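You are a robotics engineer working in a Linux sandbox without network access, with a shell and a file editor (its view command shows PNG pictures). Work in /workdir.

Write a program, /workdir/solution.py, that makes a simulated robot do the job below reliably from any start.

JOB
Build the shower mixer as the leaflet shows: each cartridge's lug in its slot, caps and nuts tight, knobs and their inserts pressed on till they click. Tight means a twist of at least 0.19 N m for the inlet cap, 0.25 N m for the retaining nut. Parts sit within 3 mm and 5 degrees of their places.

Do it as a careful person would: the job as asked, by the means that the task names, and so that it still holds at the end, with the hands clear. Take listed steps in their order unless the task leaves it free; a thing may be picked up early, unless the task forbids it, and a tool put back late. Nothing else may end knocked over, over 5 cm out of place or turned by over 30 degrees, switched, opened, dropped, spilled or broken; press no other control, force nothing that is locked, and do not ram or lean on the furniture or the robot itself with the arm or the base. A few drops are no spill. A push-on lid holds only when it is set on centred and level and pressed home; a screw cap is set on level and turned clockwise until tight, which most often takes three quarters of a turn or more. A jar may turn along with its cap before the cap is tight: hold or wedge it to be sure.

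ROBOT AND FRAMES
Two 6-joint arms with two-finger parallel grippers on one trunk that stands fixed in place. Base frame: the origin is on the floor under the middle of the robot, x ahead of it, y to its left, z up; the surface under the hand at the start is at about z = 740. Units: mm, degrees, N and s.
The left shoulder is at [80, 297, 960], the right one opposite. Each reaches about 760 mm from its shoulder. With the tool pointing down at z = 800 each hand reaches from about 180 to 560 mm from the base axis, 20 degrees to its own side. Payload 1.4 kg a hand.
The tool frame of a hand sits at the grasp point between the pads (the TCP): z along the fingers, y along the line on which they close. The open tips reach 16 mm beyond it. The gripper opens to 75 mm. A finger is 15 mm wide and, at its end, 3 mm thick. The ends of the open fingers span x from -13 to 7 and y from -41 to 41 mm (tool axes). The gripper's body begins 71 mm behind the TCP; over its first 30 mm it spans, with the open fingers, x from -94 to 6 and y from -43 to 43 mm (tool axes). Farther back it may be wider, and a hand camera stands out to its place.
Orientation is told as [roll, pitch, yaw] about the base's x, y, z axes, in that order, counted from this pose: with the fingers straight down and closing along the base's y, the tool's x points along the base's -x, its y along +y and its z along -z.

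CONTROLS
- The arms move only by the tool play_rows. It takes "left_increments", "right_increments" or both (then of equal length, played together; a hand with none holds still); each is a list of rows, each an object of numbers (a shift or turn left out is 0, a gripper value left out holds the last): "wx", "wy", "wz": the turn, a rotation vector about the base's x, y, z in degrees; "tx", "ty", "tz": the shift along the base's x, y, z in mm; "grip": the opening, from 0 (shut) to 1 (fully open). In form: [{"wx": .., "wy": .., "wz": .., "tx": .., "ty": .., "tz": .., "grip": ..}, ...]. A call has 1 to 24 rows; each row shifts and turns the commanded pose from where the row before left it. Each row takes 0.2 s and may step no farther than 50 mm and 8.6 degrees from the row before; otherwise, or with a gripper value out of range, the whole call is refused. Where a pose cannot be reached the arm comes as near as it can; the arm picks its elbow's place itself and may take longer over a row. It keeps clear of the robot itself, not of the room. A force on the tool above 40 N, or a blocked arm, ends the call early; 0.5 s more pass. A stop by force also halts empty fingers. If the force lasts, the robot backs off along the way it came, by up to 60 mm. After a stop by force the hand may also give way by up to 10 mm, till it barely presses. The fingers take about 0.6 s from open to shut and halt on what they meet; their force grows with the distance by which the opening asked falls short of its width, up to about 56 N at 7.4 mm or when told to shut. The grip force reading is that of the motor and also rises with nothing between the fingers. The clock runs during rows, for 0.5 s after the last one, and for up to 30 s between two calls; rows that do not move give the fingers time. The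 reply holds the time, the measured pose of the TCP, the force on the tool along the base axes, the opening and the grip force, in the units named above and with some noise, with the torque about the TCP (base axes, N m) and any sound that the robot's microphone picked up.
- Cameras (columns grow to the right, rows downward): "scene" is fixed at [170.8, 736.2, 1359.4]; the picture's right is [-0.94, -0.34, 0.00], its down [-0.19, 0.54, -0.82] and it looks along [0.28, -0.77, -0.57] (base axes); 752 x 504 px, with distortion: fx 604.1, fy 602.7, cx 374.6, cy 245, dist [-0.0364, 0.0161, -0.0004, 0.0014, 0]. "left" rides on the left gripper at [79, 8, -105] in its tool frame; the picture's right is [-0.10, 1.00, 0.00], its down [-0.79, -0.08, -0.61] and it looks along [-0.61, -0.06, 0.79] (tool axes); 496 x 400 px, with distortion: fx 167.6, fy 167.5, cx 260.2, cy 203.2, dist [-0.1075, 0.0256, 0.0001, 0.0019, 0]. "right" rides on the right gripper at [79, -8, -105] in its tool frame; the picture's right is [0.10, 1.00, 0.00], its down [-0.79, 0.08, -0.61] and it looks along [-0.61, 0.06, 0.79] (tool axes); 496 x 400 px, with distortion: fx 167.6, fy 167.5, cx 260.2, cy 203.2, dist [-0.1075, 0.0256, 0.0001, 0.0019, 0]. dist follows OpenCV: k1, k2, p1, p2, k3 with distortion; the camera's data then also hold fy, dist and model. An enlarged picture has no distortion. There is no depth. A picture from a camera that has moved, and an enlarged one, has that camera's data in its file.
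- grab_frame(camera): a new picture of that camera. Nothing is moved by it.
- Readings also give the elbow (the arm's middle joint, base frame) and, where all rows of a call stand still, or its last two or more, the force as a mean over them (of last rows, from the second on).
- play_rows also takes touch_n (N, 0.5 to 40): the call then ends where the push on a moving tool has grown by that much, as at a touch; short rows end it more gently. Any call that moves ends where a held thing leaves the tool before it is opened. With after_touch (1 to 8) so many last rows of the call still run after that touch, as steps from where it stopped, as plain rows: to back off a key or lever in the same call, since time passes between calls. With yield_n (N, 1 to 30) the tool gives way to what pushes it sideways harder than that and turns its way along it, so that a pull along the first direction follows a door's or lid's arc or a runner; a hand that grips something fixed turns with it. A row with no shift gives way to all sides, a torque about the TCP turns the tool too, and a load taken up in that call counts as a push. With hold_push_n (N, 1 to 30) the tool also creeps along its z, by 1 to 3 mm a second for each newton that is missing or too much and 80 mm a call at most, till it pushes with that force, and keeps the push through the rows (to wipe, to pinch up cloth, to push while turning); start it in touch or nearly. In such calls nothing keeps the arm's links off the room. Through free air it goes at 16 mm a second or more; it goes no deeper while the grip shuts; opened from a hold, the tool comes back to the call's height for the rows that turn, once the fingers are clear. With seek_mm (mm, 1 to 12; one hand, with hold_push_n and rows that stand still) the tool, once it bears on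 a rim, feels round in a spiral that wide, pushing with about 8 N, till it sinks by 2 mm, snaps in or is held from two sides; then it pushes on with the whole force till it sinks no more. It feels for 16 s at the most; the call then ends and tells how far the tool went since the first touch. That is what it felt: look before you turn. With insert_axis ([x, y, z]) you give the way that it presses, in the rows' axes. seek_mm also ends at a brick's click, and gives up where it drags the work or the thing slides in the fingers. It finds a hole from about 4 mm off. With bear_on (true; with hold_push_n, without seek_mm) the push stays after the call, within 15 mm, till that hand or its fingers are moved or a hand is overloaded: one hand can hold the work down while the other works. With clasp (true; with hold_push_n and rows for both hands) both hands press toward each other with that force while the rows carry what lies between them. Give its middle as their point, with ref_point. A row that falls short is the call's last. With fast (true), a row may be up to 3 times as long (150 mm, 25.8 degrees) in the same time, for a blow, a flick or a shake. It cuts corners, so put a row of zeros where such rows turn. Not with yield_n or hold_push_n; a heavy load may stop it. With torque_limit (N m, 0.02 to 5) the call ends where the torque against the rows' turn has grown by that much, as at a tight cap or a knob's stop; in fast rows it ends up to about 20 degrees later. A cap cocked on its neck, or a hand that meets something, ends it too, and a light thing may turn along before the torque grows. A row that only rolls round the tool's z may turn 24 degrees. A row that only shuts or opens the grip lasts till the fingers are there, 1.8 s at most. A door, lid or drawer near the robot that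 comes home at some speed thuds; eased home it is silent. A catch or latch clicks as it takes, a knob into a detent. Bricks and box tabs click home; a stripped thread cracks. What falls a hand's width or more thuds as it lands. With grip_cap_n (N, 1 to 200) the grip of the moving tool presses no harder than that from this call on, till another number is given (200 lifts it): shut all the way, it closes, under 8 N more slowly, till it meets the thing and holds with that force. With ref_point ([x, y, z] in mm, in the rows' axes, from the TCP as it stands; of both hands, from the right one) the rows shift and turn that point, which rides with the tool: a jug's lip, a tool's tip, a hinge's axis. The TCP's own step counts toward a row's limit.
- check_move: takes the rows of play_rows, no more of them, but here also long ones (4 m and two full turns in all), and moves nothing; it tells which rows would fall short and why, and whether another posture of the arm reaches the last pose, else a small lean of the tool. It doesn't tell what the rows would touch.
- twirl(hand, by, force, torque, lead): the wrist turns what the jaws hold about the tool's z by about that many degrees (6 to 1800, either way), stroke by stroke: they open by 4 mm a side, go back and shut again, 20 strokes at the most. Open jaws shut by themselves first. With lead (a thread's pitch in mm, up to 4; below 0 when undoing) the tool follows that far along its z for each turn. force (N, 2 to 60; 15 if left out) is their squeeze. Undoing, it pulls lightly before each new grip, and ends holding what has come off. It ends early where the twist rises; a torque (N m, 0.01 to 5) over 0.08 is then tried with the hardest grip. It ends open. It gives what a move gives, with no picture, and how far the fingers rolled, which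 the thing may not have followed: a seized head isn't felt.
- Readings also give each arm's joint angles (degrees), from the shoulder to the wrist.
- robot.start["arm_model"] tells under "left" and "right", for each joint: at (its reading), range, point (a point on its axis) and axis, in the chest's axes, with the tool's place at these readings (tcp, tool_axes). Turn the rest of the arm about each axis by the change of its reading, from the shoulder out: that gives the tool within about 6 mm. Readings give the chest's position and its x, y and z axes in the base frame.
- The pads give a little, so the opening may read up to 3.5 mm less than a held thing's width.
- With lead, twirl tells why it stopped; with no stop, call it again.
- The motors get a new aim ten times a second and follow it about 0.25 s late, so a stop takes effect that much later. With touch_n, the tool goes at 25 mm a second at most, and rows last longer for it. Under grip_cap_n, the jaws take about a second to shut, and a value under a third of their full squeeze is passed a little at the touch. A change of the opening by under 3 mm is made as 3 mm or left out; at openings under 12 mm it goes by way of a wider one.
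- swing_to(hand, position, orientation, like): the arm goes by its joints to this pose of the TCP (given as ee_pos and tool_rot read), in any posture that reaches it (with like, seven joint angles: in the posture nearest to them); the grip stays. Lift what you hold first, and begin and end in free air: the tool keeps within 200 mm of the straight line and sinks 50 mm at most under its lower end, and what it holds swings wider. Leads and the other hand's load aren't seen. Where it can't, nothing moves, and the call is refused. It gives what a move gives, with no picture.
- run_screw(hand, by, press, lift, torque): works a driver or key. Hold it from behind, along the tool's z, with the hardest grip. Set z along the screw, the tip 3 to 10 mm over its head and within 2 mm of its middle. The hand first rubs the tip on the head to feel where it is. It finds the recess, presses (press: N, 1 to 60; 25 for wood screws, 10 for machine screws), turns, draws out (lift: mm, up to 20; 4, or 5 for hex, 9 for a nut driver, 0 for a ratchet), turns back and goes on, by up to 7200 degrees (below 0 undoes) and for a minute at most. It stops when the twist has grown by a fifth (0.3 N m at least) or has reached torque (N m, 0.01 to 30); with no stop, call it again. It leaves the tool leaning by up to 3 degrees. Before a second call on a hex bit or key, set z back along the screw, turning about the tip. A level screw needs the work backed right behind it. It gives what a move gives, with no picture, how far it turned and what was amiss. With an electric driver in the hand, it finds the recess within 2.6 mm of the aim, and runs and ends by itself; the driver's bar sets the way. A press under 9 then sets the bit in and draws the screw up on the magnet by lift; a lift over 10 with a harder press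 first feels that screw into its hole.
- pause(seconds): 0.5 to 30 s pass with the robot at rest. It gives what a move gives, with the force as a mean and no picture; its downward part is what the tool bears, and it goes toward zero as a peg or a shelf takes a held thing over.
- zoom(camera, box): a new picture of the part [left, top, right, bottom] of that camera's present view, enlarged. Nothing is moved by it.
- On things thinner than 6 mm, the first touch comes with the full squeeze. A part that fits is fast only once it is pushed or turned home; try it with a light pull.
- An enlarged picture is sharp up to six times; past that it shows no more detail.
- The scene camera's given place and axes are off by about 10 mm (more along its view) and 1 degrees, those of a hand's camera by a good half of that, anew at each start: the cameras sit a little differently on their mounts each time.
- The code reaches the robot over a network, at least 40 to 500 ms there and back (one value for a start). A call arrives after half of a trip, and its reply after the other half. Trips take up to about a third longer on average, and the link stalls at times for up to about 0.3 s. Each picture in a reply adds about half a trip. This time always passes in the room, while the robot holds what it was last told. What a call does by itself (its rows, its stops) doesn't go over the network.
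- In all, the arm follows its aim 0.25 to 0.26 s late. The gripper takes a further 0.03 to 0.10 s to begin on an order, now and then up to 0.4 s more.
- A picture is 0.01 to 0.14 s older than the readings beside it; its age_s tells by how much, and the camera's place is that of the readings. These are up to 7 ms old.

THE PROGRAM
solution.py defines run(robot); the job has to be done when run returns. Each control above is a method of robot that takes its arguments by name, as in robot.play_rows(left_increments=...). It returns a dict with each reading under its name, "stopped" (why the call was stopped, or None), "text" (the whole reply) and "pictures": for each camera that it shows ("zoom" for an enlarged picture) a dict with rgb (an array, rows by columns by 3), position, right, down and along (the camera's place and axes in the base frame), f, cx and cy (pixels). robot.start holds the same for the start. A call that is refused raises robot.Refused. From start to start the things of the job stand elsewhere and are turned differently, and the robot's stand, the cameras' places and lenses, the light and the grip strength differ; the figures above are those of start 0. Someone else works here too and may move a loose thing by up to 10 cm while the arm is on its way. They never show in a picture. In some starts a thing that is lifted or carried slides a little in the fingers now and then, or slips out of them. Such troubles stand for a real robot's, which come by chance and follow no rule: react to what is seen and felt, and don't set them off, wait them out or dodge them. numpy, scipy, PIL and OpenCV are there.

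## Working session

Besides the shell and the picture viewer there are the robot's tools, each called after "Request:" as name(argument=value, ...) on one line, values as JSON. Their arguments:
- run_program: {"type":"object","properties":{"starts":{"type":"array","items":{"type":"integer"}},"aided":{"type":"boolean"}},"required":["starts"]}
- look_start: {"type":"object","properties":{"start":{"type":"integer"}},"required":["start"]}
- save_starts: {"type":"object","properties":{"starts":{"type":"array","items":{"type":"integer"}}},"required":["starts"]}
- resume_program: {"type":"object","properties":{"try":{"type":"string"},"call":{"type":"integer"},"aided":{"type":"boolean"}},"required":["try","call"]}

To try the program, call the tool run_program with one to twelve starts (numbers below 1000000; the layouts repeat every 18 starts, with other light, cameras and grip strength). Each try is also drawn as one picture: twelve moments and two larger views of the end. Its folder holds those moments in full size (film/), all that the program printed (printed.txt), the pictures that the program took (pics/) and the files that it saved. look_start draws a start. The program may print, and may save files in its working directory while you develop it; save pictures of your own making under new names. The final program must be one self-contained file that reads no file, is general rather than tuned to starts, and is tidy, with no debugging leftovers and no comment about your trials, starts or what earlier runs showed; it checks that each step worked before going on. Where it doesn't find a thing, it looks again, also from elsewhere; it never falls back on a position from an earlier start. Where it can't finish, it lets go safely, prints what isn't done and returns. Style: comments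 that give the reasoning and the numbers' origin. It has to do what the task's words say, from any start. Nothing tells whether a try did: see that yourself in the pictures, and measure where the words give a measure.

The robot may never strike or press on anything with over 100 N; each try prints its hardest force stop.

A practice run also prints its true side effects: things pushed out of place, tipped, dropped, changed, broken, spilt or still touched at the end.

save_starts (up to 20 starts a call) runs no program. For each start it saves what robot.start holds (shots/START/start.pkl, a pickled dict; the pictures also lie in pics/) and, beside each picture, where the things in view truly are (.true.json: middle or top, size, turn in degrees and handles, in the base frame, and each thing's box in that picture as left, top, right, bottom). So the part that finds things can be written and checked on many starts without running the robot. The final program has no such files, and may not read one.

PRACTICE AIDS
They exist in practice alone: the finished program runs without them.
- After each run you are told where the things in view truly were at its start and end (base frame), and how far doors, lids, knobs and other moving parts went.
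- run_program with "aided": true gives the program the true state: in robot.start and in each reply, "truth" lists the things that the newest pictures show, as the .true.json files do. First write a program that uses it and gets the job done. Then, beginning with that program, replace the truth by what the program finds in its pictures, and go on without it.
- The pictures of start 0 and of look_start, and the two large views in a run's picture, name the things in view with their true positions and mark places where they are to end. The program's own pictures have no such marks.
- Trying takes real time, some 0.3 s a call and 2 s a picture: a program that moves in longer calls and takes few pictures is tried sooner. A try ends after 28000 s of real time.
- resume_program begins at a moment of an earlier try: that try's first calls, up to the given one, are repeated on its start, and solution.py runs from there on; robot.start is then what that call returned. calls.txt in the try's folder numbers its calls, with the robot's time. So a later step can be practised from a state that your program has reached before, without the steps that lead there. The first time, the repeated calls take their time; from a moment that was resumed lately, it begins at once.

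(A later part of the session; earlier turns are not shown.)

```bash
cd /workdir && cat src/05_survey.py
```

```text
# ---------------------------------------------------------------------------------------------
# Finding the body and the loose parts.
# ---------------------------------------------------------------------------------------------

def guess_body(picture):
    """The body's rough pose: a row of brass on a bare board, a red cap and a blue cap before it."""
    tints = picture.tints() - np.median(picture.tints(), axis=(0, 1))
    brass = np.clip(tints[..., 1] / 0.5, 0, 1)
    red = np.clip((tints[..., 0] - np.maximum(tints[..., 1], 0)) / 0.5, 0, 1)
    blue = np.clip(-tints[..., 0] / 0.5, 0, 1)
    brass, red, blue = (cv2.GaussianBlur(m, (0, 0), picture.f / 150) for m in (brass, red, blue))
    signs = [(brass, 1, [(0, y, 40) for y in np.linspace(-INLET_Y, INLET_Y, 11)]),
             (brass, -1, [(-40, y, 15) for y in (-60, 0, 60)] + [(0, -128, 15), (0, 128, 15)]),
             (red, 0.7, [PIPE_CAP]), (blue, 0.7, [PIPE_CAP * (1, -1, 1)])]
    grid = np.mgrid[400:700:4, -300:300:4, 0:1].reshape(3, -1).T
    best = (-np.inf, None)
    # The readings are still uncorrected here, so the height is in doubt too.
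    for yaw, height in itertools.product(range(-24, 25, 4), (-30, 0, 30)):
        pose = Pose(height * EZ, rot(yaw * EZ))
        score = sum(weight * picture.sample(image, picture.pixels(pose(points)[:, None] + grid)).mean(0)
                    for image, weight, points in signs)
        if score.max() > best[0]:
            best = (score.max(), pose.shifted(grid[score.argmax()]))
    score, pose = best
    ray = pose(30 * EZ) - picture.camera.p
    return score, pose.shifted(-ray * pose.p[2] / ray[2])


def find_body(hand):
    """Makes the body's frame the hand's frame. Tells whether the body was found."""
    picture = hand.look(corners_of((460, -240, 30), (620, 200, 30)))
    score, pose = guess_body(picture)
    if score < 0.7:
        return False
    hand.stand = pose.inverse() @ hand.stand
    body = body_shape()
    for tries in (5, 1):
        picture = hand.look(WHOLE_BODY)
        fit = hand.sight(picture, body, Pose(), 35 * EZ, tries=tries)
        hand.learn(fit)
    log('body', score, pose.p, fit.support)  #D
    return fit.support > 0.4


def find_leaflet(pictures):
    """The pose of the leaflet's foot: inside its outline the paper is paler than what is outside."""
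    up = unit(LEAFLET_TOP)
    outline = [(y * EY, up) for y in range(-195, 196, 15)]
    outline += [(side * LEAFLET_HALF * EY + k * up, -side * EY)
                for side in (1, -1) for k in range(10, 70, 5)]
    points, inward = map(np.array, zip(*outline))
    shifts = np.mgrid[77:138:3, -120:121:3, 0:1].reshape(3, -1).T
    best = (-np.inf, None)
    for yaw in range(-10, 11, 2):
        inside, outside = (upright(np.zeros(3), yaw)(points + way * inward)[:, None] + shifts
                           for way in (3, -3))
        scores = np.zeros(len(shifts))
        for picture in pictures:
            paler = (picture.tints_at(inside) - picture.tints_at(outside)) @ (-1, -1, 1)
            shown = np.all(np.abs(picture.pixels(inside) - picture.size / 2) < picture.size / 2, -1)
            scores += (np.clip(paler, -0.3, 0.3) * shown).sum(0)
        if scores.max() > best[0]:
            best = (scores.max(), upright(shifts[scores.argmax()], yaw))
    log('leaflet', best[0], best[1].p, yaw_of(best[1]))  #D
    return best[1]


class Part:
    """A part and where it is."""

    def __init__(self, kind, pose):
        self.kind, self.pose = kind, pose

    def box(self, margin=0.0):
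        """The corners of a box round it, to aim a picture at."""
        half = np.array([30, 116] if self.kind is PLATE else [self.kind.radius] * 2) + margin
        return self.pose(corners_of(np.r_[-half, 0], np.r_[half, self.kind.height]))


def shape_of(parts, edges=True):
    shape = Shape()
    for part in parts:
        shape.add(part.kind.shape, part.pose, edges)
    return shape


def on_foot(pose, z=0.0):
    """The pose, set exactly upright on the table, or on what is z high."""
    return upright(np.r_[pose.p[:2], z], yaw_of(pose))


def doubt_of(kind, shift, settled):
    """The covariance of a resting part's pose, if its place is in doubt by `shift`."""
    turn = settled if kind.round else min(np.degrees(shift / kind.radius), 10)
    return spread_of((shift, shift, settled), (settled, settled, turn))


SURE = 0.42     # a part's own edges rate 0.5 to 0.8; knots, shadows and other parts mostly less


def share_shown(picture, part, cover):
    eye = picture.camera.p
    points = part.pose(part.kind.shape.edges(part.pose.inverse()(eye), 3)[0])
    return np.mean(picture.shows(points) & ~cover.hides(points, eye))


def in_view(picture, part, cover):
    """Whether enough of the part shows, and finely enough, to judge it."""
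    return (share_shown(picture, part, cover) > (0.45 if part.kind is PLATE else 0.7)
            and picture.detail(part.pose.p) > 1.0)


def colour_match(picture, part, cover):
    eye, kind = picture.camera.p, part.kind
    points = part.pose(kind.patch[~kind.shape.hides(kind.patch, part.pose.inverse()(eye))])
    points = points[picture.shows(points) & ~cover.hides(points, eye)]
    if kind is PLATE or len(points) == 0:
        return float(kind is PLATE)
    return kind.likeness(np.median(picture.tints_at(points), axis=0))


def rate(picture, part, cover, doubt=2.0):
    """How sure it is that the part stands about there, by edges and colour, and just where."""
    fit = Fit([picture], part.kind.shape, part.pose, doubt_of(part.kind, doubt, 0.5),
              part.pose.p, cover).search().refine((2.5, 1.6, 1.1))
    sure = fit.support * colour_match(picture, Part(part.kind, fit.pose), cover)
    return sure, on_foot(fit.pose, part.pose.p[2])


def likely_spots(picture, kind, shape, cover, plate=None, yaws=(0,)):
    """The poses at which the shape's edges show best, the colour being right, best first.

    They are on the table, or on the plate if its pose is given.
    """
    cell, eye, found = 30, picture.camera.p, []
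    centres = np.mgrid[-270:190:cell, -330:331:cell, 0:1].reshape(3, -1).T.astype(float)
    shifts = np.mgrid[-cell / 2:cell / 2:1.5, -cell / 2:cell / 2:1.5, 0:1].reshape(3, -1).T
    for centre in centres[picture.shows(centres + kind.height / 2 * EZ, -30)]:
        spots = centre + shifts
        if plate:
            spots[PLATE.shape.distance(plate.inverse()(spots + EZ)) < 0, 2] = PLATE.height
        for pose in (upright(centre, yaw) for yaw in yaws if picture.detail(centre) > 1.0):
            patch = kind.patch @ pose.R.T
            tints = picture.tints_at(spots + patch[np.argmax(patch @ (eye - centre))])
            fitting = spots[on_table(spots, 6) & (kind.likeness(tints) > 0.3)]
            if len(fitting):
                points, tangents = shape.edges(pose.inverse()(eye), 4)
                scores = picture.place_scores(pose(points), tangents @ pose.R.T, fitting - centre)
                found.append((scores.max(), Pose(fitting[scores.argmax()], pose.R)))
    poses = []
    for score, pose in sorted(found, key=lambda entry: -entry[0]):
        if (score > 0.25 and len(poses) < 5 and not any(alike(pose, other, 12) for other in poses)
                and not cover.hides(pose([kind.height * EZ]), eye)[0]):
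            poses.append(pose)
    return poses


def alike(pose, other, distance):
    return np.linalg.norm(pose.p - other.p) < distance and abs(wrap(yaw_of(pose) - yaw_of(other))) < 25


def likely_poses(picture, kind, cover, plate):
    if kind.round:
        return likely_spots(picture, kind, kind.shape, cover, plate)[:3]
    if kind is not PLATE:
        return likely_spots(picture, kind, kind.shape, cover, plate, range(0, 360, 15))
    # Find one of the plate's holes, then turn the plate about it till the rest fits too.
    hole = Shape()
    hole.circles.append((PLATE.height * EZ, EZ, PLATE.shape.circles[0][2]))
    points, tangents = PLATE.shape.edges(1e4 * EZ, 6)
    best = []
    for spot in likely_spots(picture, PLATE, hole, cover)[:2]:
        poses = [upright(spot.p, yaw) @ Pose(SEAT_Y * EY) for yaw in np.arange(0, 360, 1.5)]
        scores = [picture.place_scores(pose(points), tangents @ pose.R.T, np.zeros((1, 3)))[0]
                  for pose in poses]
        best.append(poses[int(np.argmax(scores))])
    return best


def identify(pictures, wanted, known, cover, fallen=True):
    """Finds parts of the kinds wanted, beside those that are known. They may have fallen over.

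    A template also fits pieces of other things, but seldom from two sides. So each candidate is
    rated in all pictures that show it, and of two rivals the one that explains more edges wins.
    """
    plate = next((part.pose for part in known if part.kind is PLATE), None)
    kinds = [way for kind in dict.fromkeys(wanted) for way in [kind] + fallen * kind.falls]
    rated = []
    for picture, kind in itertools.product(pictures, kinds):
        for pose in likely_poses(picture, kind, cover, plate):
            part = Part(kind, pose)
            if (any(other.kind is kind and alike(other.pose, pose, 5) for _, other, _ in rated)
                    or not in_view(picture, part, cover)):
                continue
            sure, part.pose = rate(picture, part, cover)
            if sure > SURE:
                views = [(view.detail(pose.p) ** 2, rate(view, part, cover, 3)[0])
                         for view in pictures if view is not picture and in_view(view, part, cover)]
                weights, rates = zip((picture.detail(pose.p) ** 2, sure), *views)
                sure = np.average(rates, weights=weights)
                length = len(kind.shape.edges(pose.inverse()(picture.camera.p), 2)[0])
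                rated.append(((sure - SURE + 0.08) * np.sqrt(length), part, picture.camera.p))
                part.sure = sure  #D
    identify.rated = rated  #D
    chosen, wanted = [], list(wanted)
    for evidence, part, eye in sorted(rated, key=lambda entry: -entry[0]):
        kind = part.kind
        others = shape_of(other for other in known + chosen if other.pose is not plate or not part.pose.p[2])
        if (evidence > 0 and kind.proper in wanted
                and others.distance(part.pose([4 * EZ]))[0] > kind.proper.widest[0] - 3
                and not others.hides(part.pose([kind.patch.mean(0)]), eye)[0]):
            chosen.append(part)
            wanted.remove(kind.proper)
    return chosen
```

```bash
cd /workdir && cat src/06_bench.py
```

```text
# ---------------------------------------------------------------------------------------------
# The bench: what stands where, and how the hands get about between it.
# ---------------------------------------------------------------------------------------------

# The left hand's views of its half of the table: TCP, yaw, lean, and the tiles (x, x, y, y) that
# are enlarged, each to about two pixels a millimetre. The last view sees behind the body.
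VIEWS = [((-215, 165, 200), -8, 18, [(-280, -130, -25, 170), (-280, -130, 145, 335),
                                     (-160, -25, -25, 170), (-160, -25, 145, 335)]),
         ((-90, 225, 190), -5, 28, [(-60, 60, 130, 335), (30, 160, 130, 335)]),
         ((35, 70, 190), -45, 26, [(45, 115, -35, 150)])]
LEANS = (30, 25, 35, 20, 40, 15, 44, 47)    # beyond 47 degrees the camera is lower than the tips
AROUND = np.array([0, -20, 20, -40, 40, -60, 60, -80, 80, -100, 100])     # yaws, from straight out
TRUNK = Shape().box((-200, -450, 0), (160, 450, 852))     # base frame; the arms will not enter it
CRUISE = 95         # what travels stays this high: over the tallest part, wherever that is put


def grasp_pose(foot, hold, yaw, lean):
    """The tool with its lowest corner `hold` above a part's foot and just short of its axis."""
    axes = tool_axes(yaw, lean)
    short = np.copysign(np.clip(1.7 / np.tan(np.radians(abs(lean) + 0.1)), 3, 7), lean)
    corner = foot + hold * EZ - short * rot(yaw * EZ)[:, 0]
    return Pose(corner - axes @ TIP_EDGES[int(lean < 0)], axes)


def room_for(balls, tool, obstacles):
    """The least gap between the hand and the obstacles."""
    return (obstacles.distance(tool(balls[:, :3])) - balls[:, 3]).min()


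class Bench:
    def __init__(self, robot):
        self.hands = [Hand(robot, side) for side in ("left", "right")]
        self.loose, self.fitted = [], []
        self.unfinished = []    # the part that is on the mixer but not yet home, if there is one
        self.leaflet = Pose(110 * EX)
        self.busy = None        # the one hand that is not parked

    def mixer(self):
        return body_shape().add(shape_of(self.fitted))

    def scenery(self):
        """What stands fixed, and may hide loose parts."""
        return self.mixer().add(LEAFLET, self.leaflet).add(HIGH_TABLE)

    def obstacles(self, but=()):
        return self.scenery().add(shape_of(part for part in self.loose if part not in but))

    # Getting about.

    def use(self, hand):
        """One hand works at a time; the other waits beside the robot."""
        if self.busy not in (None, hand):
            self.park(self.busy)
        self.busy = hand

    def park(self, hand):
        self.travel(hand, Pose(hand.stand((290, hand.outward * 380, 1010)), tool_axes(0, 20)))
        self.busy = None

    def travel(self, hand, goal):
        """Goes straight up, across at the least height that clears everything, and down."""
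        self.use(hand)
        balls, start = hand_balls(hand.width), hand.tool
        obstacles = self.obstacles().add(shape_of(self.unfinished))
        if hand.load:
            points = hand.held(hand.load.kind.hull)
            balls = np.vstack([balls, np.c_[points, np.zeros(len(points))]])

        def raised(pose, height):
            lowest = (pose(balls[:, :3])[:, 2] - balls[:, 3]).min()
            return hand.within_reach(pose.shifted(max(0, height - lowest) * EZ))

        for height in range(CRUISE, 260, 15):
            goals = [raised(start, height), raised(goal, height)]
            way = hand.route(goals)[len(hand.route(goals[:1])) - 1:]
            way += [a.moved(a.twist_to(b) / 2) for a, b in zip(way, way[1:])]
            if min(room_for(balls, pose, obstacles) for pose in way) > 12:
                break
        hand.go(*goals, goal)

    def rise(self, hand, by):
        hand.slide(hand.within_reach(hand.tool.shifted(by * EZ)), step=8)

    # Looking.

    def fix(self, hand, points=WHOLE_BODY, cover=None):
        """Corrects the hand's errors by a look at the mixer. Gives the picture."""
        doubt = hand.doubt
        for tries, more_doubt in ((1, 0), (3, 0.05), (5, 0.5)):
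            points = points if tries == 1 else WHOLE_BODY
            hand.doubt = hand.doubt + more_doubt * hand.first_doubt()
            picture = hand.look(points)
            fit = hand.sight(picture, self.mixer(), Pose(), points.mean(0), tries=tries, cover=cover)
            log(' fix', hand.side, fit.support, fit.count, fit.twist)  #D
            if fit.support > SURE and fit.count > 100:
                hand.learn(fit)
                return picture
            snap(picture, [(self.mixer(), fit.pose)], 'POOR FIX')  #D
        hand.doubt = doubt
        raise Trouble("the mixer was not seen where it should be")

    def get_ready(self):
        """Finds each camera's place on its hand, and the mixer."""
        for hand in self.hands:
            hand.go(Pose((290, hand.outward * 380, 270), tool_axes(0, 20)))
        for hand in self.hands:
            self.use(hand)
            for y, yaw in ((120, -8), (190, -25), (60, 5)):
                hand.stand, hand.errors = Pose((0, 0, -740)), np.zeros(24)
                hand.doubt = hand.first_doubt()
                hand.go(Pose((255, hand.outward * y, 265), tool_axes(hand.outward * yaw, 32)))
                if hand.find_camera() > 0.6 and find_body(hand):
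                    break
            else:
                raise Hopeless("the mixer's body was not found")
            yield hand

    def scan(self, hand, shift=(0, 0, 0)):
        """Pictures of the hand's half of the table."""
        mirror, pictures = np.array([1, hand.outward, 1]), []
        hand.open(FULL_WIDTH)
        for p, yaw, lean, tiles in VIEWS:
            view = Pose((p + np.array(shift)) * mirror, tool_axes(hand.outward * yaw, lean))
            self.travel(hand, hand.within_reach(self.off_the_robot(hand, view)))
            self.fix(hand)
            pictures += [hand.look(corners_of((x0, y0, 15), (x1, y1, 15)) * mirror)
                         for x0, x1, y0, y1 in tiles]
        grid = np.mgrid[-270:100:8, -330:330:8, 0:1].reshape(3, -1).T.astype(float)
        tints = [view.tints_at(grid[on_table(grid) & view.shows(grid)]) for view in pictures[:4]]
        hand.wood = hand.wood + np.median(np.vstack(tints), axis=0)
        for picture in pictures:
            picture.wood = hand.wood
            stash(picture, hand, 'scan')  #D
        return pictures

    @staticmethod
    def off_the_robot(hand, pose):
        """The pose, pushed out as far as keeps the hand's camera off its own shoulder."""
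        gap = np.linalg.norm((pose.p - hand.stand(FOOT[hand.side]))[:2])
        return pose.shifted(-max(0, 265 - gap) * hand.inward(pose.p))

    def missing(self):
        """The kinds of the parts that are neither fitted nor known to be on the table."""
        kinds = [step.kind for step in STEPS]
        for part in self.loose + self.fitted + [hand.load for hand in self.hands if hand.load]:
            kinds.remove(part.kind.proper)
        return kinds

    def take_stock(self, pictures, fallen=True):
        found = identify(pictures, self.missing(), self.loose, self.scenery(), fallen)
        self.loose += found
        log('found', [(p.kind.name, p.kind.tilt, round(float(p.sure), 2), p.pose.p.round().tolist()) for p in found], 'missing', [k.name for k in self.missing()])  #D

    def look_for(self, kind):
        """Goes over the whole table again, each time from other places, till such a part shows."""
        for shift in ((0, 0, 0), (30, -45, 25), (-20, 40, -15)):
            for hand in sorted(self.hands, key=lambda hand: hand is not self.busy):
                self.take_stock(self.scan(hand, shift))
                if any(part.kind.proper is kind for part in self.loose):
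                    return
        raise Hopeless(f"no {kind.name} was found")

    def vantage(self, hand, part, yaw):
        """A pose from which a loose part shows: the way the hand will come, or else steeper."""
        foot, heading = part.pose.p, hand.heading(part.pose.p)
        poses = [grasp_pose(foot - 50 * rot(yaw * EZ)[:, 0], 115, yaw, 30)]
        poses += [grasp_pose(foot, height, heading + turn, 22)
                  for height in (150, 210) for turn in (0, 30, -30)]
        poses = [hand.within_reach(self.off_the_robot(hand, pose)) for pose in poses]
        balls, obstacles = hand_balls(hand.width), self.obstacles()
        return max(poses, key=lambda pose: (
            room_for(balls, pose, obstacles) > 15,
            min(share_shown(hand.view_from(pose), part, self.obstacles([part])), 0.85)))

    def review(self, hand, around):
        """Checks the loose parts near a point and follows up any that someone has moved.

        Tells whether all are where they were.
        """
        if hand.view_from(hand.tool).shows(np.linspace(-100 * EY, 100 * EY) + 50 * EZ).mean() > 0.6:
            self.fix(hand, cover=shape_of(self.loose, edges=False))
        picture = hand.look(around + corners_of((-110, -115, 10), (90, 115, 30)))
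        stash(picture, hand, 'review')  #D
        gone = []
        for part in self.loose:
            cover = self.obstacles([part])
            if in_view(picture, part, cover):
                sure, pose = rate(picture, part, cover, 4)
                if sure > SURE - 0.08:
                    part.pose = pose
                else:
                    log('  gone?', part.kind.name, sure, part.pose.p)  #D
                    gone.append(part)
        stayed = [part for part in self.loose if part not in gone]
        wanted = [part.kind.proper for part in gone] + self.missing()
        found = identify([picture], wanted, stayed, self.scenery())
        for new in found:
            twins = [part for part in gone if part.kind.proper is new.kind.proper]
            log('  seen anew', new.kind.name, new.kind.tilt, new.sure, new.pose.p, yaw_of(new.pose))  #D
            snap(picture, [(new.kind.shape, new.pose)], 'anew %d %.2f' % (new.kind.tilt, new.sure))  #D
            if twins:
                gone.remove(twins[0])
                self.loose.remove(twins[0])
            self.loose.append(new)
        return not found

    # Choosing how to stand the hand.

    @staticmethod
    def strain(hand, tool, balls, obstacles):
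        """How awkward a pose is: tight, near the end of the reach, or with the wrist twisted."""
        q = hand.angles_for(tool)
        if not hand.reaches(q):
            return np.inf
        room = min(room_for(balls, tool, obstacles),
                   room_for(balls, arm_chain(hand.side, q)[2], TRUNK))
        if room < 1.5:
            return np.inf
        return (6 * np.exp(-room / 4) + 2 * np.exp((ELBOW_STRAIGHT + 24 - q[2]) / 10)
                + (q[4] / 30) ** 2 + (q[5] / 50) ** 2)

    def best_yaw(self, hand, lean, kind, pose, obstacles):
        """The least strain with which the hand holds such a part at a pose, and at what yaw."""
        heading, balls = hand.heading(pose.p), hand_balls(kind.opening)
        if not kind.round:
            yaws = [heading + wrap(2 * (yaw_of(pose) - heading)) / 2]
        else:
            yaws = heading + np.array([0, -10, 10, -20, 20, -32, 32, -45, 45, -60, 60, -75, 75])
        if not hand.reaches(hand.angles_for(grasp_pose(pose.p, kind.hold, heading, lean))):
            return np.inf, heading
        best = (np.inf, heading)
        for yaw in yaws:
            tool = grasp_pose(pose.p, kind.hold, yaw, lean)
            best = min(best, (self.strain(hand, tool, balls, obstacles), yaw))
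            if best[0] < 0.7:
                break
        return best

    def plan_move(self, part, goal, but=()):
        """The easiest way for one hand to take a part to a pose. A part stays upright, so the
        hand leans the same at both ends."""
        obstacles = self.obstacles([part, *but])
        best = Move(np.inf, part, None, 0, 0, 0)
        for lean, hand in itertools.product(LEANS, self.hands):
            strain = ((lean - 30) / 10) ** 2
            if strain < best.strain:
                there, last = self.best_yaw(hand, lean, part.kind, goal, obstacles)
                if strain + there < best.strain:
                    here, first = self.best_yaw(hand, lean, part.kind, part.pose, obstacles)
                    if strain + there + here < best.strain:
                        best = Move(strain + there + here, part, hand, lean, first, last)
        return best

    def plan_shift(self, part, goal=None, away=None):
        """A move to a free spot in front of the body, from where the goal is within easy reach."""
        obstacles, kind = self.obstacles([part]), part.kind
        spots = np.mgrid[-240:-70:15, -270:271:15, 0:1].reshape(3, -1).T.astype(float)
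        ends = [y * EY for y in (-90, -45, 0, 45, 90)] if kind is PLATE else [np.zeros(3)]
        free = np.min([obstacles.distance(spots + end + 5 * EZ) for end in ends], axis=0)
        free -= 40 if kind is PLATE else kind.radius
        between = np.mean([hand.stand((400, 0, 740)) for hand in self.hands], axis=0)
        merit = np.minimum(free, 35) - np.linalg.norm(spots - between, axis=1) / 10
        merit[(free < 12) | (np.linalg.norm(spots - part.pose.p, axis=1) < 50)] = -np.inf
        if away is not None:
            merit[np.linalg.norm(spots - away, axis=1) < 160] = -np.inf
        best = (None, None, np.inf)
        for _ in range(5):
            spot = spots[merit.argmax()]
            if merit.max() == -np.inf or best[2] < 6:
                break
            merit[np.linalg.norm(spots - spot, axis=1) < 45] = -np.inf
            move = self.plan_move(part, Pose(spot))
            strain = move.strain
            if goal and strain < np.inf:
                strain += self.plan_move(Part(kind, Pose(spot)), goal, [part]).strain
            if strain < best[2]:
                best = (move, spot, strain)
        return best

    def plan_righting(self, part):
        """A move, and the spot where it ends, that brings a fallen part nearer to standing.

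        Near the table the hand can lean from 36 degrees back to 44 ahead. That tips a part by
        nearly a quarter turn, and it falls the rest of the way by itself. Where the hand cannot
        take it at either of those leans, it is first brought to where it can.
        """
        kind, obstacles = part.kind, self.obstacles([part])
        balls, turn = hand_balls(kind.opening), min(kind.tilt - 5, 80)
        back, ahead = 4 - turn / 2, 4 + turn / 2

        def strain(hand, foot, yaw, lean):
            tool = grasp_pose(foot, min(kind.hold, 6), yaw, lean)
            if not hand.reaches(hand.angles_for(tool.shifted(CRUISE * EZ))):
                return np.inf
            return self.strain(hand, tool, balls, obstacles)

        # Each way to take it: the hand's yaw, and the lean at which the part can then be tipped.
        picks = []
        for hand in self.hands:
            if kind.round:
                ways = itertools.product(hand.heading(part.pose.p) + AROUND, (back, ahead))
            else:
                ways = (yaw_of(part.pose), back), (wrap(yaw_of(part.pose) + 180), ahead)
            picks += [(strain(hand, part.pose.p, yaw, lean) + 25 * (lean != tipping), hand, yaw, lean, tipping)
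                      for yaw, tipping in ways for lean in (tipping, 30, 15, 0)]
        spots = self.free_spots(part, 15)
        best = (Move(np.inf, part, None, 0, 0, 0), None)
        for here, hand, first, lean, tipping in sorted(picks, key=lambda pick: pick[0])[:3]:
            end = back + ahead - lean if lean == tipping else lean
            for spot, aside in itertools.product(spots, AROUND):
                if here >= best[0].strain - 3:
                    break
                last = hand.heading(spot) + aside
                total = here + strain(hand, spot, last, end)
                if total < best[0].strain and (lean != tipping or kind.round):
                    # It has to be taken again from there, to be tipped (further).
                    total += min(strain(hand, spot, last, tipping), 25 if lean == tipping else np.inf)
                if total < best[0].strain:
                    best = (Move(total, part, hand, lean, first, last, end - lean), spot)
        return best

    def free_spots(self, part, count):
        """Spots in front of the body with room for a part, far apart, the roomiest first."""
        spots = np.mgrid[-235:-70:15, -270:271:15, 0:1].reshape(3, -1).T.astype(float)
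        free = self.obstacles([part]).distance(spots + 5 * EZ) - part.kind.radius
        chosen = []
        for spot in spots[np.argsort(-free)][:np.sum(free > 12)]:
            if all(np.linalg.norm(spot - other) > 35 for other in chosen):
                chosen.append(spot)
        return chosen[:count]

    def plan_turning(self, part):
        """The hand, its lean and the yaws that give the longest easy stroke round a part."""
        balls, obstacles, best = hand_balls(part.kind.opening), self.obstacles(), (-np.inf,)
        for lean, hand in itertools.product(LEANS, self.hands):
            yaws = [hand.heading(part.pose.p)] * 2
            for end, step in enumerate((5, -5)):
                for yaw in yaws[end] + step * np.arange(11):
                    tool = grasp_pose(part.pose.p, part.kind.hold, yaw, lean)
                    if self.strain(hand, tool, balls, obstacles) > 6:
                        break
                    yaws[end] = yaw
            merit = yaws[0] - yaws[1] - 1.5 * abs(lean - 30) + (hand is self.busy)
            if yaws[0] > yaws[1] and merit > best[0]:
                best = (merit, hand, lean, *yaws)
        if len(best) == 1:
            raise Trouble(f"no hand has room to turn the {part.kind.name}")
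        return best[1:]


# first, last: the tool's yaws at both ends. turn: how much further it leans at the end.
Move = namedtuple("Move", "strain part hand lean first last turn", defaults=[0])
```

```bash
cd /workdir && cat src/03_models.py src/08_job.py
```

```text
# ---------------------------------------------------------------------------------------------
# The mixer, its parts and the gripper, as measured in the cameras' pictures.
#
# All work is planned in the frame of the mixer's body: the origin is on the table under its
# middle, x points away from the robot, y toward the hot (red) side and z up.
# ---------------------------------------------------------------------------------------------

INLET_Y, INLET_TOP, INLET_BORE = 94.0, 55.8, 8.6
SEAT_Y, SEAT_TOP = 37.0, 64.0
PIPE_CAP = np.array([-40.8, INLET_Y, 34.5])     # the red one; the blue one is its mirror image
WHOLE_BODY = corners_of((-50, -145, 0), (50, 145, 70))


def body_shape():
    body = Shape().box((-45.9, -135.8, 0), (49.3, 135.8, 15.8))
    body.box((-15, -109, 15.8), (15, 109, 22), edges=False)
    body.lathe([(9.95, -INLET_Y, INLET_Y)], at=(0, 0, PIPE_CAP[2]), axis=EY)
    for side in (1, -1):
        body.lathe([(13.4, 22, 50), (10.8, 50, INLET_TOP)], [(INLET_BORE, INLET_TOP)],
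                   at=(0, side * INLET_Y, 0))
        body.lathe([(24.3, 26.7, 48.5), (18.85, 48.5, 56.4), (15.6, 56.4, SEAT_TOP)],
                   [(13.7, SEAT_TOP)], at=(0, side * SEAT_Y, 0))
        pipe = (0, side * INLET_Y, PIPE_CAP[2])
        body.lathe([(8.3, -45.9, -36.2)], at=pipe, axis=EX)
        body.lathe([(8, -36.2, -24), (12, -24, 0)], at=pipe, axis=EX, edges=False)
    return body


# The leaflet leans back behind the body. These are its corners, from the middle of its foot.
LEAFLET_HALF, LEAFLET_TOP = 205, np.array([145.0, 0, 266])
LEAFLET = Shape().block(np.array([corner + side * (LEAFLET_HALF + 6) * EY for side in (1, -1)
                                  for corner in (-8 * EX, LEAFLET_TOP - 8 * EX, 210 * EX)]))
HIGH_TABLE = Shape().box((-55, 360, 0), (600, 900, 195), edges=False)       # it stands on the left


def on_table(points, margin=0.0):
    """Whether points lie on the table's top, and not under the body."""
    x, y = points[..., 0], np.abs(points[..., 1])
    return ((x > -285 + margin) & (x < 190) & (y < 340 - margin)
            & ((np.abs(x - 2) > 48 + margin) | (y > 137 + margin)))


class Kind:
    """A sort of part.

    steps: (radius, from, to) up its axis. marks: further circles (radius, at) that show.
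    patch: a circle on it whose colour tells it from others, and colour: the ranges in which that
    patch's tints lie, over those of the table's wood. hold: how far above its foot the fingertips
    end, which is as low as leaves free what has to go into its place.
    """

    def __init__(self, name, steps, marks, patch, colour, hold, squeeze=200):
        self.name, self.shape = name, Shape().lathe(steps, marks)
        self.hull = np.vstack([circle(r, z) for r, low, high in steps for z in (low, high)])
        self.widest = max(steps)
        self.radius, self.height = self.widest[0], max(steps[-1][2], patch[1])
        self.width = 2 * max(r for r, _, top in steps if top > hold)
        self.hold, self.squeeze, self.colour = hold, squeeze, np.array(colour)
        self.patch = circle(*patch)
        self.round = True                       # whether it is the same from all sides
        self.proper, self.tilt = self, 0        # see `fallen`
        self.falls = []

    def fallen(self, tilt, hues=None):
        """This kind tipped over toward x, as a kind of its own. It is held by its widest step."""
        radius, low, high = self.widest
        middle = max((low + high) / 2, 8)
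        tipped = Pose(R=rot(tilt * EY)) @ Pose(-middle * EZ)
        rest = tipped.shifted(-tipped(self.hull)[:, 2].min() * EZ)
        kind = copy.copy(self)
        kind.tilt, kind.round, kind.falls = tilt, tilt == 180, []
        kind.shape, kind.hull = Shape().add(self.shape, rest), rest(self.hull)
        kind.radius, kind.height = np.linalg.norm(kind.hull[:, :2], axis=1).max(), kind.hull[:, 2].max()
        kind.width, kind.hold = 2 * radius, max(2.5, rest(middle * EZ)[2] - (3 if kind.round else 9))
        # Its flank has about the hue of its top, but any brightness.
        kind.patch = rest(circle(radius, (low + 3 * high) / 4))
        kind.colour = np.vstack([(hues or self.colour[:2]) + np.array([-0.08, 0.08]), (-9, 9)])
        return kind

    @property
    def opening(self):
        return self.width + 16

    def likeness(self, tints):
        """From 0 to 1. Shadows change the brightness far more than the hue."""
        beyond = np.maximum(np.maximum(self.colour[:, 0] - tints, tints - self.colour[:, 1]), 0)
        return np.exp(-0.5 * ((beyond / (0.08, 0.08, 0.3)) ** 2).sum(-1))


BRASS = (-0.1, 0.25), (0.3, 0.65), (-0.6, 0.9)
BLUE = (-0.75, -0.28), (-0.95, -0.45), (-0.8, 0.2)
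INSERT = [(8.5, 0, 7), (13, 7, 13.3), (10.4, 13.3, 15.8)]

# The thin plastic of valve and filter gets about half of the full squeeze.
VALVE = Kind("check valve", [(8.05, 0.9, 14.3)], [(5.55, 15), (8.1, 4.05), (8.1, 5.55)],
             (3, 15), [(-1.2, -0.55), (0.1, 0.55), (-0.4, 0.4)], 8, squeeze=30)
FILTER = Kind("inlet filter", [(7.9, 0.65, 12.6)], [(6.4, 13.65)],
              (3, 13.65), [(-0.28, -0.1), (-0.28, -0.1), (-0.5, 0.3)], 7.5, squeeze=30)
CAP = Kind("inlet cap", [(14.7, 0, 19.25)], [(14.7, 6.75)], (8, 19.25), BRASS, 7)
THERMOSTAT = Kind("thermostatic cartridge", [(13, 0, 37.5), (7.8, 37.5, 42), (4.9, 42, 80)],
                  [(13, 3.1), (13, 5), (13, 24), (13, 26)], (13, 31), BRASS, 50)
DIVERTER = Kind("diverter cartridge", [(13, 0, 26), (7.6, 26, 30.5), (4.9, 30.5, 68)],
                [(13, 4), (13, 5.7), (13, 13), (13, 14.7)], (13, 20), BLUE, 38)
NUT = Kind("retaining nut", [(19.1, 0, 12.65)], [(8.55, 12.65), (19.1, 6.7)], (14, 12.65), BRASS, 5)
RING = Kind("temperature stop ring", [(11.55, 0, 10.75)], [(5.9, 10.75)],
            (9, 10.75), [(-0.08, 0.15), (0.8, 1.8), (-0.1, 0.7)], 4)
SLEEVE = Kind("trim sleeve", [(24.5, 0, 25.8), (22.5, 25.8, 41.7)], [(20, 41.7)],
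              (10, 41.7), [(-0.1, 0.1), (-0.1, 0.1), (-1.4, -0.4)], 28)
HEAT_KNOB = Kind("temperature knob", [(20.8, 0, 31.6)], [(10.4, 31.6), (20.8, 14.6), (20.8, 24.8)],
                 (15.5, 31.6), [(-0.25, 0.03), (-0.25, 0.03), (-0.45, 0.9)], 12)
FLOW_KNOB = Kind("flow knob", [(20.8, 0, 26)], [(10.4, 26)],
                 (15.5, 26), [(-0.22, -0.04), (-0.22, -0.04), (-1.4, -0.75)], 10)
RED_INSERT = Kind("red knob insert", INSERT, [],
                  (6, 15.8), [(0.65, 1.2), (-0.2, 0.05), (-1.1, -0.3)], 8)
BLUE_INSERT = Kind("blue knob insert", INSERT, [], (6, 15.8), BLUE, 8)

# The plate mirrors anything, so it has no colour. It is too long to span and too wide to reach
# across, and is held by the web between its holes, with a finger in each.
PLATE = Kind("face plate", [(13.3, 0, 9)], [], (0, 9), [(-9, 9)] * 3, 5)
PLATE.shape, PLATE.radius = Shape().box((-30, -116, 0), (30, 116, 9)), 120
PLATE.hull, PLATE.round = np.mgrid[-30:31:20, -116:117:29, 0:10:9].reshape(3, -1).T, False
PLATE.shape.circles += [(np.array([0, y, 9]), EZ, 23.3) for y in (SEAT_Y, -SEAT_Y)]

# How a dropped part may come to rest. Filter and ring look the same either way up, a cartridge
# cannot stand on its stem, and an insert also rests on the rims of both its head and its stem.
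for _kind, _tilts in ((FILTER, [90]), (RING, [90]), (THERMOSTAT, [90]), (DIVERTER, [90]),
                      (CAP, [90, 180]), (NUT, [90, 180]), (SLEEVE, [90, 180]),
                      (HEAT_KNOB, [90, 180]), (FLOW_KNOB, [90, 180]),
                      (RED_INSERT, [57, 90, 180]), (BLUE_INSERT, [57, 90, 180])):
    _kind.falls = [_kind.fallen(tilt) for tilt in _tilts]
VALVE.falls = [VALVE.fallen(tilt, [(-0.2, -0.05)] * 2) for tilt in (90, 180)]     # its flank is white

# A finger, in the tool's frame but with y counted outward from its pad. The first six corners
# make the outline that its camera sees.
FINGER = np.array([(6.85, 20.6, -42.7), (7, 7.5, -11.3), (7, 2.7, 16), (7, -0.1, 16),
                   (-6.7, -0.1, 16), (-45.6, 1.7, -30), (-6.7, 2.7, 16), (7, 0, -71),
                   (7, 31, -60), (-80, 0, -71), (-80, 12, -71)])
TIP_EDGES = np.array([(7.0, 0, 16), (-6.7, 0, 16)])     # lowest when leaning ahead, and back
FINGER_EDGES = np.array([(0, 1), (1, 2), (2, 6), (6, 5), (1, 5), (0, 5), (0, 8), (3, 4), (4, 5),
                         (5, 9), (8, 10), (3, 7)])


def gripper_shape(width):
    """The gripper, opened to `width`, in the tool's frame."""
    gripper = Shape().box((-94, -60, -200), (12, 60, -62), edges=False)
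    for side in (1, -1):
        corners = (FINGER + EY * width / 2) * (1, side, 1)
        gripper.block(corners[1:8]).block(corners[[0, 1, 5, 7, 8, 9, 10]])
        gripper.lines += list(zip(corners[:5], corners[1:6]))
    return gripper


def hand_balls(width):
    """The hand as balls (x, y, z, radius) in the tool's frame, to keep it clear of things.

    The camera's count 5 mm larger than they are, since its place on the hand is less sure.
    """
    finger = np.array([a + share * (b - a)
                       for a, b in FINGER[FINGER_EDGES]
                       for share in (0, 0.25, 0.5, 0.75)]) + EY * width / 2
    balls = [np.c_[finger * (1, side, 1), np.zeros(len(finger))] for side in (1, -1)]
    balls += [(x, y, -86, 19) for x in (-76, -44, -12) for y in (-26, 0, 26)]
    balls += [(-43, 0, -125, 33), (-43, 0, -170, 45), (-43, 0, -220, 50)]
    balls += [(10, 0, -128, 14), (35, 0, -124, 14), (60, 0, -120, 16), (86, 0, -114, 27)]
    return np.vstack(balls)


# ---------------------------------------------------------------------------------------------
# The job.
# ---------------------------------------------------------------------------------------------

class Job(Fitter):

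    @staticmethod
    def in_the_inlet(picture, step):
        """Finds a valve or filter, which has sunk too far to show edges, by the brass it hides."""
        eye, best, found = picture.camera.p, 0.03 if step.kind is VALVE else 0.33, None
        mouth = np.mgrid[-11:11:0.4, -11:11:0.4, 0:1].reshape(3, -1).T
        radii = np.linalg.norm(mouth, axis=1)
        mouth, radii = mouth[radii < 10.4] + step.at(INLET_TOP), radii[radii < 10.4]
        plastic = picture.tints_at(mouth)[:, :2].sum(1) < 0.1       # brass is far redder than blue
        ends = mouth + 0.3 * (mouth - eye) * (radii < INLET_BORE)[:, None]      # on down the bore
        for z in np.arange(step.seat - 1, INLET_TOP, 0.5):
            part = Part(step.kind, Pose(step.at(z)))
            score = np.sum(2.0 * plastic[shape_of([part]).hides(ends, eye)] - 1) / len(mouth)
            if score > best:
                # The dark gap round it makes it seem a millimetre higher than it is.
                best, found = score, Part(step.kind, Pose(step.at(z - 1)))
        log(' depth', best, found and found.pose.p, truth(step))  #D
        return found

    def inspect(self, step):
        """Looks how the part sits on its place. Gives it, or None if it is not there."""
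        nearer = self.hands[int(step.y < 0)]
        first = nearer if step.kind is VALVE else self.busy or nearer
        return self.look_on(first, step, 0) or self.look_on(nearer, step, 25 * nearer.outward)

    def look_on(self, hand, step, turn):
        kind = step.kind
        top = step.rim + kind.height if abs(step.y) > 50 else max(step.seat + kind.height, STEM_TOP) + 15
        height = 205 if kind is VALVE else top + 15     # only a steep view sees down the inlet
        hand.open(max(kind.opening, 45))
        self.travel(hand, hand.within_reach(
            grasp_pose(step.at(0), height, hand.heading(step.at(0)) + turn, 28)))
        swept = shape_of([Part(kind, Pose(step.at(z))) for z in (step.seat, step.rim)], edges=False)
        picture = self.fix(hand, self.surroundings(step.at(step.seat + 15), kind)
                           + (kind in (THERMOSTAT, DIVERTER, VALVE)) * 25 * EZ,
                           None if kind in (VALVE, FILTER) else swept)
        stash(picture, hand, 'inspect', step=STEPS.index(step), truth=truth(step), fitted=[(p.pose.p, p.pose.R) for p in self.fitted])  #D
        if kind in (VALVE, FILTER):
            return self.in_the_inlet(picture, step)
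        mixer, best = self.mixer(), (0.0, None)
        for z in np.linspace(step.seat, step.rim, int((step.rim - step.seat) / 4) + 2):
            fit = Fit([picture], kind.shape, Pose(step.at(z)), spread_of((0.4, 0.4, 2), (3, 3, 0.5)),
                      step.at(z + kind.height / 2), mixer).search().refine()
            part = Part(kind, fit.pose)
            colour = 1 if kind in (THERMOSTAT, DIVERTER, SLEEVE) else colour_match(picture, part, mixer)
            if fit.support * colour > best[0]:
                best = (fit.support * colour, part)
        log(' inspect', best[0], best[1] and best[1].pose.p - step.at(step.seat), best[1] and tilt_of(best[1].pose), truth(step))  #D
        snap(picture, [(kind.shape, best[1].pose)] if best[1] else [], 'inspect %.2f' % best[0])  #D
        return best[1] if best[0] > SURE else None

    def nudge(self, step, part):
        """Taps down, with the shut fingers, a loosely fitting part that has stuck on its way."""
        kind = step.kind
        points = corners_of((0, -70, 9), (0, 70, 9)) if kind is PLATE else kind.patch
        points = part.pose(kind.patch * (2.1, 2.1, 1) if kind is SLEEVE else points)
        point, over = points[points[:, 2].argmax()], 4
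        if kind in (VALVE, FILTER):     # from as high as it can stand, to flush with the rim
            point, over = step.at(INLET_TOP), kind.height + 2
        hand = self.touch(point, over)
        turns = np.r_[0:-16:-3, -15:16:3] * (kind in (VALVE, FILTER))
        hand.push([hand.tool.moved(np.r_[0, 0, 0, 0, 0, turn], point) for turn in turns], 4, point)
        self.rise(hand, 30)

    def click_home(self, step, part):
        """Presses on top of a knob or insert, where no finger can be caught under it."""
        point = part.pose(step.kind.height * EZ)
        hand = self.touch(point, 4, 26 * (step.kind in (HEAT_KNOB, FLOW_KNOB)))
        hand.clicked, pose = False, hand.tool
        for force in PUSHES[1:]:
            hand.push([pose.shifted(-k * EZ) for k in range(5)], force, point)
            log(' tip push', force, hand.tool(TIP_EDGES[0]) - point, hand.force, hand.clicked, truth(step))  #D
            if hand.clicked:
                break
        self.rise(hand, 30)

    def bring(self, step):
        """Fetches a part and sets it on. Tells whether it clicked."""
        move = self.fetch(step)
        hand, kind = move.hand, step.kind
        hand.clicked = False
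        centre = self.set_on(hand, step, move.last)
        if kind in LUG_TOP:
            # Only so deep that its first seal holds it. Each newton too many takes the soft arm
            # 6 mm further, and the lug is to stay clear of the rim.
            self.press(hand, step, centre, 50, range(6, 27, 2))
        elif kind in CLICKING and not hand.clicked:
            self.press(hand, step, centre, step.seat, PUSHES[:4])
        elif step.twist:
            # The thread is started before the fingers let go.
            self.swing(hand, centre + (step.rim - 8) * EZ, move.last - 25, rest=1, torque_limit=0.3)
            log(' started', hand.load_pose.p - centre, truth(step))  #D
        elif kind in (VALVE, FILTER):
            self.drop_in(hand, kind)
        elif kind in (RING, SLEEVE):
            self.lower(hand, step, centre)
        top = hand.load_pose.p[2] + kind.height
        self.unfinished = [Part(kind, hand.load_pose)]
        self.let_go(hand, kind, max(top, STEM_TOP) if abs(step.y) < 50 else top)
        return kind in CLICKING and hand.clicked

    def finish(self, step, part):
        """Works on a part that is on its place but not yet home. Tells whether it is made fast."""
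        if step.twist:
            return self.tighten(step, part)
        if step.kind in CLICKING:
            self.click_home(step, part)     # what does not click at that push is home already
        elif step.kind in LUG_TOP:
            self.seat_cartridge(step, part)
        else:
            self.nudge(step, part)
        return step.kind in CLICKING

    def recover(self):
        """Gets the working hand empty and clear after a trouble."""
        hand = self.busy
        if hand.load and hand.width > hand.load.kind.width - 5:
            self.rise(hand, 45)
            spot = self.free_spot(hand)
            self.put_down(hand, spot, rot((hand.heading(spot) - yaw_of(hand.tool)) * EZ) @ hand.tool.R)
        else:
            hand.load = None
            hand.open(hand.width + 16)
            self.rise(hand, 50)

    def free_spot(self, hand):
        spots = np.mgrid[-230:-80:15, -200:201:15, 0:1].reshape(3, -1).T.astype(float)
        free = np.minimum(self.obstacles().distance(spots + 5 * EZ), 70)
        return spots[np.argmax(free - np.linalg.norm(spots - hand.stand((400, hand.outward * 80, 740)), axis=1) / 8)]

    def do(self, step):
        """Works at a step till a look shows the part home, and it has clicked or is tight."""
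        part, fast, upset, reason = None, False, False, "it did not go home"
        for attempt in range(12):
            if attempt == 6: return give_up(self, step, part)  #D
            try:
                if upset:
                    self.recover()
                else:
                    fast = self.finish(step, part) if part else self.bring(step)
                part, upset = self.inspect(step), False
                self.unfinished = [part] if part else []
            except Trouble as trouble:
                log('TROUBLE', trouble, truth(step))  #D
                reason, upset = str(trouble), True
                continue
            if part and (fast or not (step.twist or step.kind in CLICKING)):
                # Parts look 1 to 2 mm higher than they are; of a seated valve little shows.
                slack = {VALVE: 12, FILTER: 2, THERMOSTAT: 3.2, DIVERTER: 3.2}.get(step.kind, 2.7)
                if part.pose.p[2] < step.seat + slack and tilt_of(part.pose) < 4:
                    self.fitted.append(self.unfinished.pop())
                    return
        raise Hopeless(reason)

    def survey(self):
        pictures = [picture for hand in self.get_ready() for picture in self.scan(hand)]
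        self.leaflet = find_leaflet(pictures)
        self.take_stock(pictures, fallen=False)

    def build(self):
        self.survey()
        self.carry_on()

    def carry_on(self):
        for step in STEPS[len(self.fitted):]:
            checkpoint(self)  #D
            if step.kind is THERMOSTAT:
                self.clear_behind()
            self.do(step)
        self.park(self.busy)

    def break_off(self):
        """Sets down what is held and takes the hand away, as far as that can still be done."""
        for action in (self.recover, lambda: self.park(self.busy)):
            with suppress(Trouble):
                if self.busy:
                    action()


def run(robot):
    return dev_run(robot)  #D
    job = Job(robot)
    try:
        job.build()
        print("The mixer is built.")
    except (Trouble, Hopeless) as trouble:
        job.break_off()
        print(f"Stopped: {trouble}. Not fitted:",
              ", ".join(step.kind.name for step in STEPS[len(job.fitted):]))
```

```bash
cd /workdir && cat dev/dbg.py dev/build.sh tmp/t60.py
```

```text
# ---- development hooks (never part of the final program)
import pickle, time, sys, types
LOG = open('log.txt', 'w'); T0 = time.process_time(); RESUME = STOP = None
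class G: robot = None; shots = 0; miss = False; stash = 0
def log(*a):
    print(*[np.round(np.asarray(x, float), 2).tolist() if isinstance(x, (np.ndarray, float, np.floating)) else x for x in a], file=LOG, flush=True)
class Spy:
    def __init__(s, robot): s.robot, s.start, s.n, s.last, s.t, s.Refused = robot, robot.start, 0, [], 0, robot.Refused
    def __getattr__(s, name):
        def call(**k):
            s.n += 1; r = getattr(s.robot, name)(**k); s.t = r.get('time_s', s.t)
            if name == 'play_rows':
                fr, names = sys._getframe(2), []
                while fr and len(names) < 7: names.append(fr.f_code.co_name); fr = fr.f_back
                with open('trace.pkl', 'ab') as f: pickle.dump((s.n, names, k, {a: v for a, v in r.items() if a not in ('pictures', 'truth', 'text')}), f)
            if r.get('truth'): s.last = r['truth']
            odd = [l for l in r.get('text', '').split('\n') if 'heard' in l or 'short' in l or 'slid' in l or 'left the' in l]
            if odd: log('   TEXT', s.n, ' '.join(odd)[:250])
            return r
        return call
def spy(robot): G.robot = Spy(robot); return G.robot
def truth(step):
    c = [t for t in G.robot.last if t['name'] in step.kind.name]
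    return 'T ' + ' '.join('%s/%s/%s' % ([int(t['centre'][0]), int(t['centre'][1]), t['foot_top_z'][0] - 740], t['yaw'], t['tilt']) for t in c if t['foot_top_z'][0] > 745 or t['tilt'] > 3)
def peek(hand, step):
    G.robot.zoom(camera=hand.side, box=[150, 120, 370, 300]); return truth(step)
def give_up(job, step, part):
    log('GIVE UP', step.kind.name, truth(step))
    if sum(p.kind.proper is step.kind for p in job.loose + job.fitted) >= sum(s.kind is step.kind for s in STEPS): job.loose.remove(next(p for p in job.loose if p.kind.proper is step.kind))
    job.unfinished = []; job.fitted.append(part or Part(step.kind, Pose(step.at(step.seat))))
def pick_ck(robot):
    def gap(path):
        d = pickle.load(open(path, 'rb')); return sum(np.linalg.norm(h['reading'][1] - robot.start[h['side'] + '_ee_pos']) for h in d['hands'])
    return min(RESUME.split(), key=gap)
def snap(pic, shapes, name):
    im = cv2.convertScaleAbs(np.ascontiguousarray(pic.rgb[:, :, ::-1]), alpha=1.3)
    for sh, pose in shapes:
        pts = pose(sh.edges(pose.inverse()(pic.camera.p), 1.5)[0])
        for u in pic.pixels(pts[pic.shows(pts)]): cv2.circle(im, (int(u[0] * 16), int(u[1] * 16)), 8, (255, 255, 0), -1, cv2.LINE_AA, 4)
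    G.shots += 1; im = cv2.rotate(im, cv2.ROTATE_180); cv2.putText(im, '%d %s' % (G.shots, name), (4, 22), 0, .8, (0, 255, 0), 2, cv2.LINE_AA)
    cv2.imwrite('s%03d.jpg' % G.shots, im); log('    [s%d]' % G.shots)
def stash(p, h, tag, **extra):
    with open('stash.pkl', 'ab') as f:
        pickle.dump(dict(rgb=cv2.imencode('.png', p.rgb.astype(np.uint8))[1], f=p.f, cx=p.centre[0], cy=p.centre[1], cam=(p.camera.p, p.camera.R), tool=((p.camera @ h.mount.inverse()).p, (p.camera @ h.mount.inverse()).R), side=h.side, tag=tag, w=h.width, wood=p.wood, all=G.robot.last, **extra), f)
def _pack(v):
    if isinstance(v, Pose): return ('@pose', v.p, v.R)
    if isinstance(v, Part): return ('@part', v.kind.name, v.pose.p, v.pose.R, v.kind.tilt)
    if isinstance(v, list): return [_pack(x) for x in v]
    return v
def _unpack(v):
    if isinstance(v, tuple) and isinstance(v[0], str):
        return Pose(*v[1:]) if v[0] == '@pose' else Part(next(k for s in STEPS for k in [s.kind] + s.kind.falls if k.name == v[1] and k.tilt == (v[4:] or (0,))[0]), Pose(*v[2:4]))
    return [_unpack(x) for x in v] if isinstance(v, list) else v
def checkpoint(job):
    k = len(job.fitted)
    pickle.dump(dict(n=G.robot.n, hands=[{a: _pack(v) for a, v in h.__dict__.items() if a != 'robot' and a != 'reply'} for h in job.hands], loose=_pack(job.loose), fitted=_pack(job.fitted), leaflet=_pack(job.leaflet), busy=job.busy and job.busy.side), open('ck%d.pkl' % k, 'wb'))
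    if k == STOP: raise RuntimeError('dev stop')
    log('=== STEP', k, STEPS[k].kind.name, 'call', G.robot.n, 'time', G.robot.t, 'cpu', time.process_time() - T0)
def restore(path, robot=None):
    d = pickle.load(open(path, 'rb')); job = Job.__new__(Job); job.hands = []
    for st in d['hands']:
        h = Hand.__new__(Hand); h.__dict__.update({k: _unpack(v) for k, v in st.items()}); h.robot = robot; h.clicked = False; job.hands.append(h)
    job.unfinished, job.leaflet = [], _unpack(d.get('leaflet', Pose(110 * EX)))
    job.loose, job.fitted = _unpack(d['loose']), _unpack(d['fitted']); job.busy = next((h for h in job.hands if h.side == d['busy']), None)
    if robot: robot.n = d['n']
    return job
_do = Job.do
def _guarded(self, step):
    try: _do(self, step)
    except Exception:
        import traceback; log('CRASH', traceback.format_exc()[-700:]); G.crashes = getattr(G, 'crashes', 0) + 1
        if G.crashes > 3: raise
        with suppress(Exception): self.recover()
        give_up(self, step, None)
Job.do = _guarded
def dev_run(robot):
    robot = spy(robot)
    try:
        if robot.start['time_s'] > 5: restore(pick_ck(robot), robot).carry_on()
        else: Job(robot).build()
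        log('ALL DONE', G.robot.n, G.robot.t)
    except Exception:
        import traceback; log('END', traceback.format_exc())
#!/bin/bash
# dev build: build.sh [checkpoints...]; final build: build.sh final. EXP=name adds dev/exp_name.py
cd /workdir
if [ "$1" = final ]; then cat src/0*.py | grep -v '#D$' > solution.py
else cat src/0*.py dev/dbg.py > solution.py; [ -n "$EXP" ] && cat dev/exp_$EXP.py >> solution.py
  r=""; for a in "$@"; do r="$r /workdir/$a"; done; echo "RESUME = '$r'" >> solution.py; fi
python3 -m py_compile solution.py && echo built
exec(open('/workdir/dev/lib.py').read())
import sys, resource
for r in sys.argv[1:]:
    D = stashed(r, 'scan')[:14]
    pics = [pic_of(d) for d in D]
    t = time.time()
    cover = body_shape().add(LEAFLET, find_leaflet(pics)).add(HIGH_TABLE)
    found = identify(pics, [s.kind for s in STEPS], [], cover, False)
    T = [t for t in truth_of(int(r.split('start')[1]))]
    print(r, len(found), round(time.time() - t), resource.getrusage(0).ru_maxrss // 1000, [(p.kind.name[:9], round(float(p.sure), 2), p.pose.p[:2].round().tolist()) for p in found if p.sure < .58 or p.kind is FILTER], flush=True)
```

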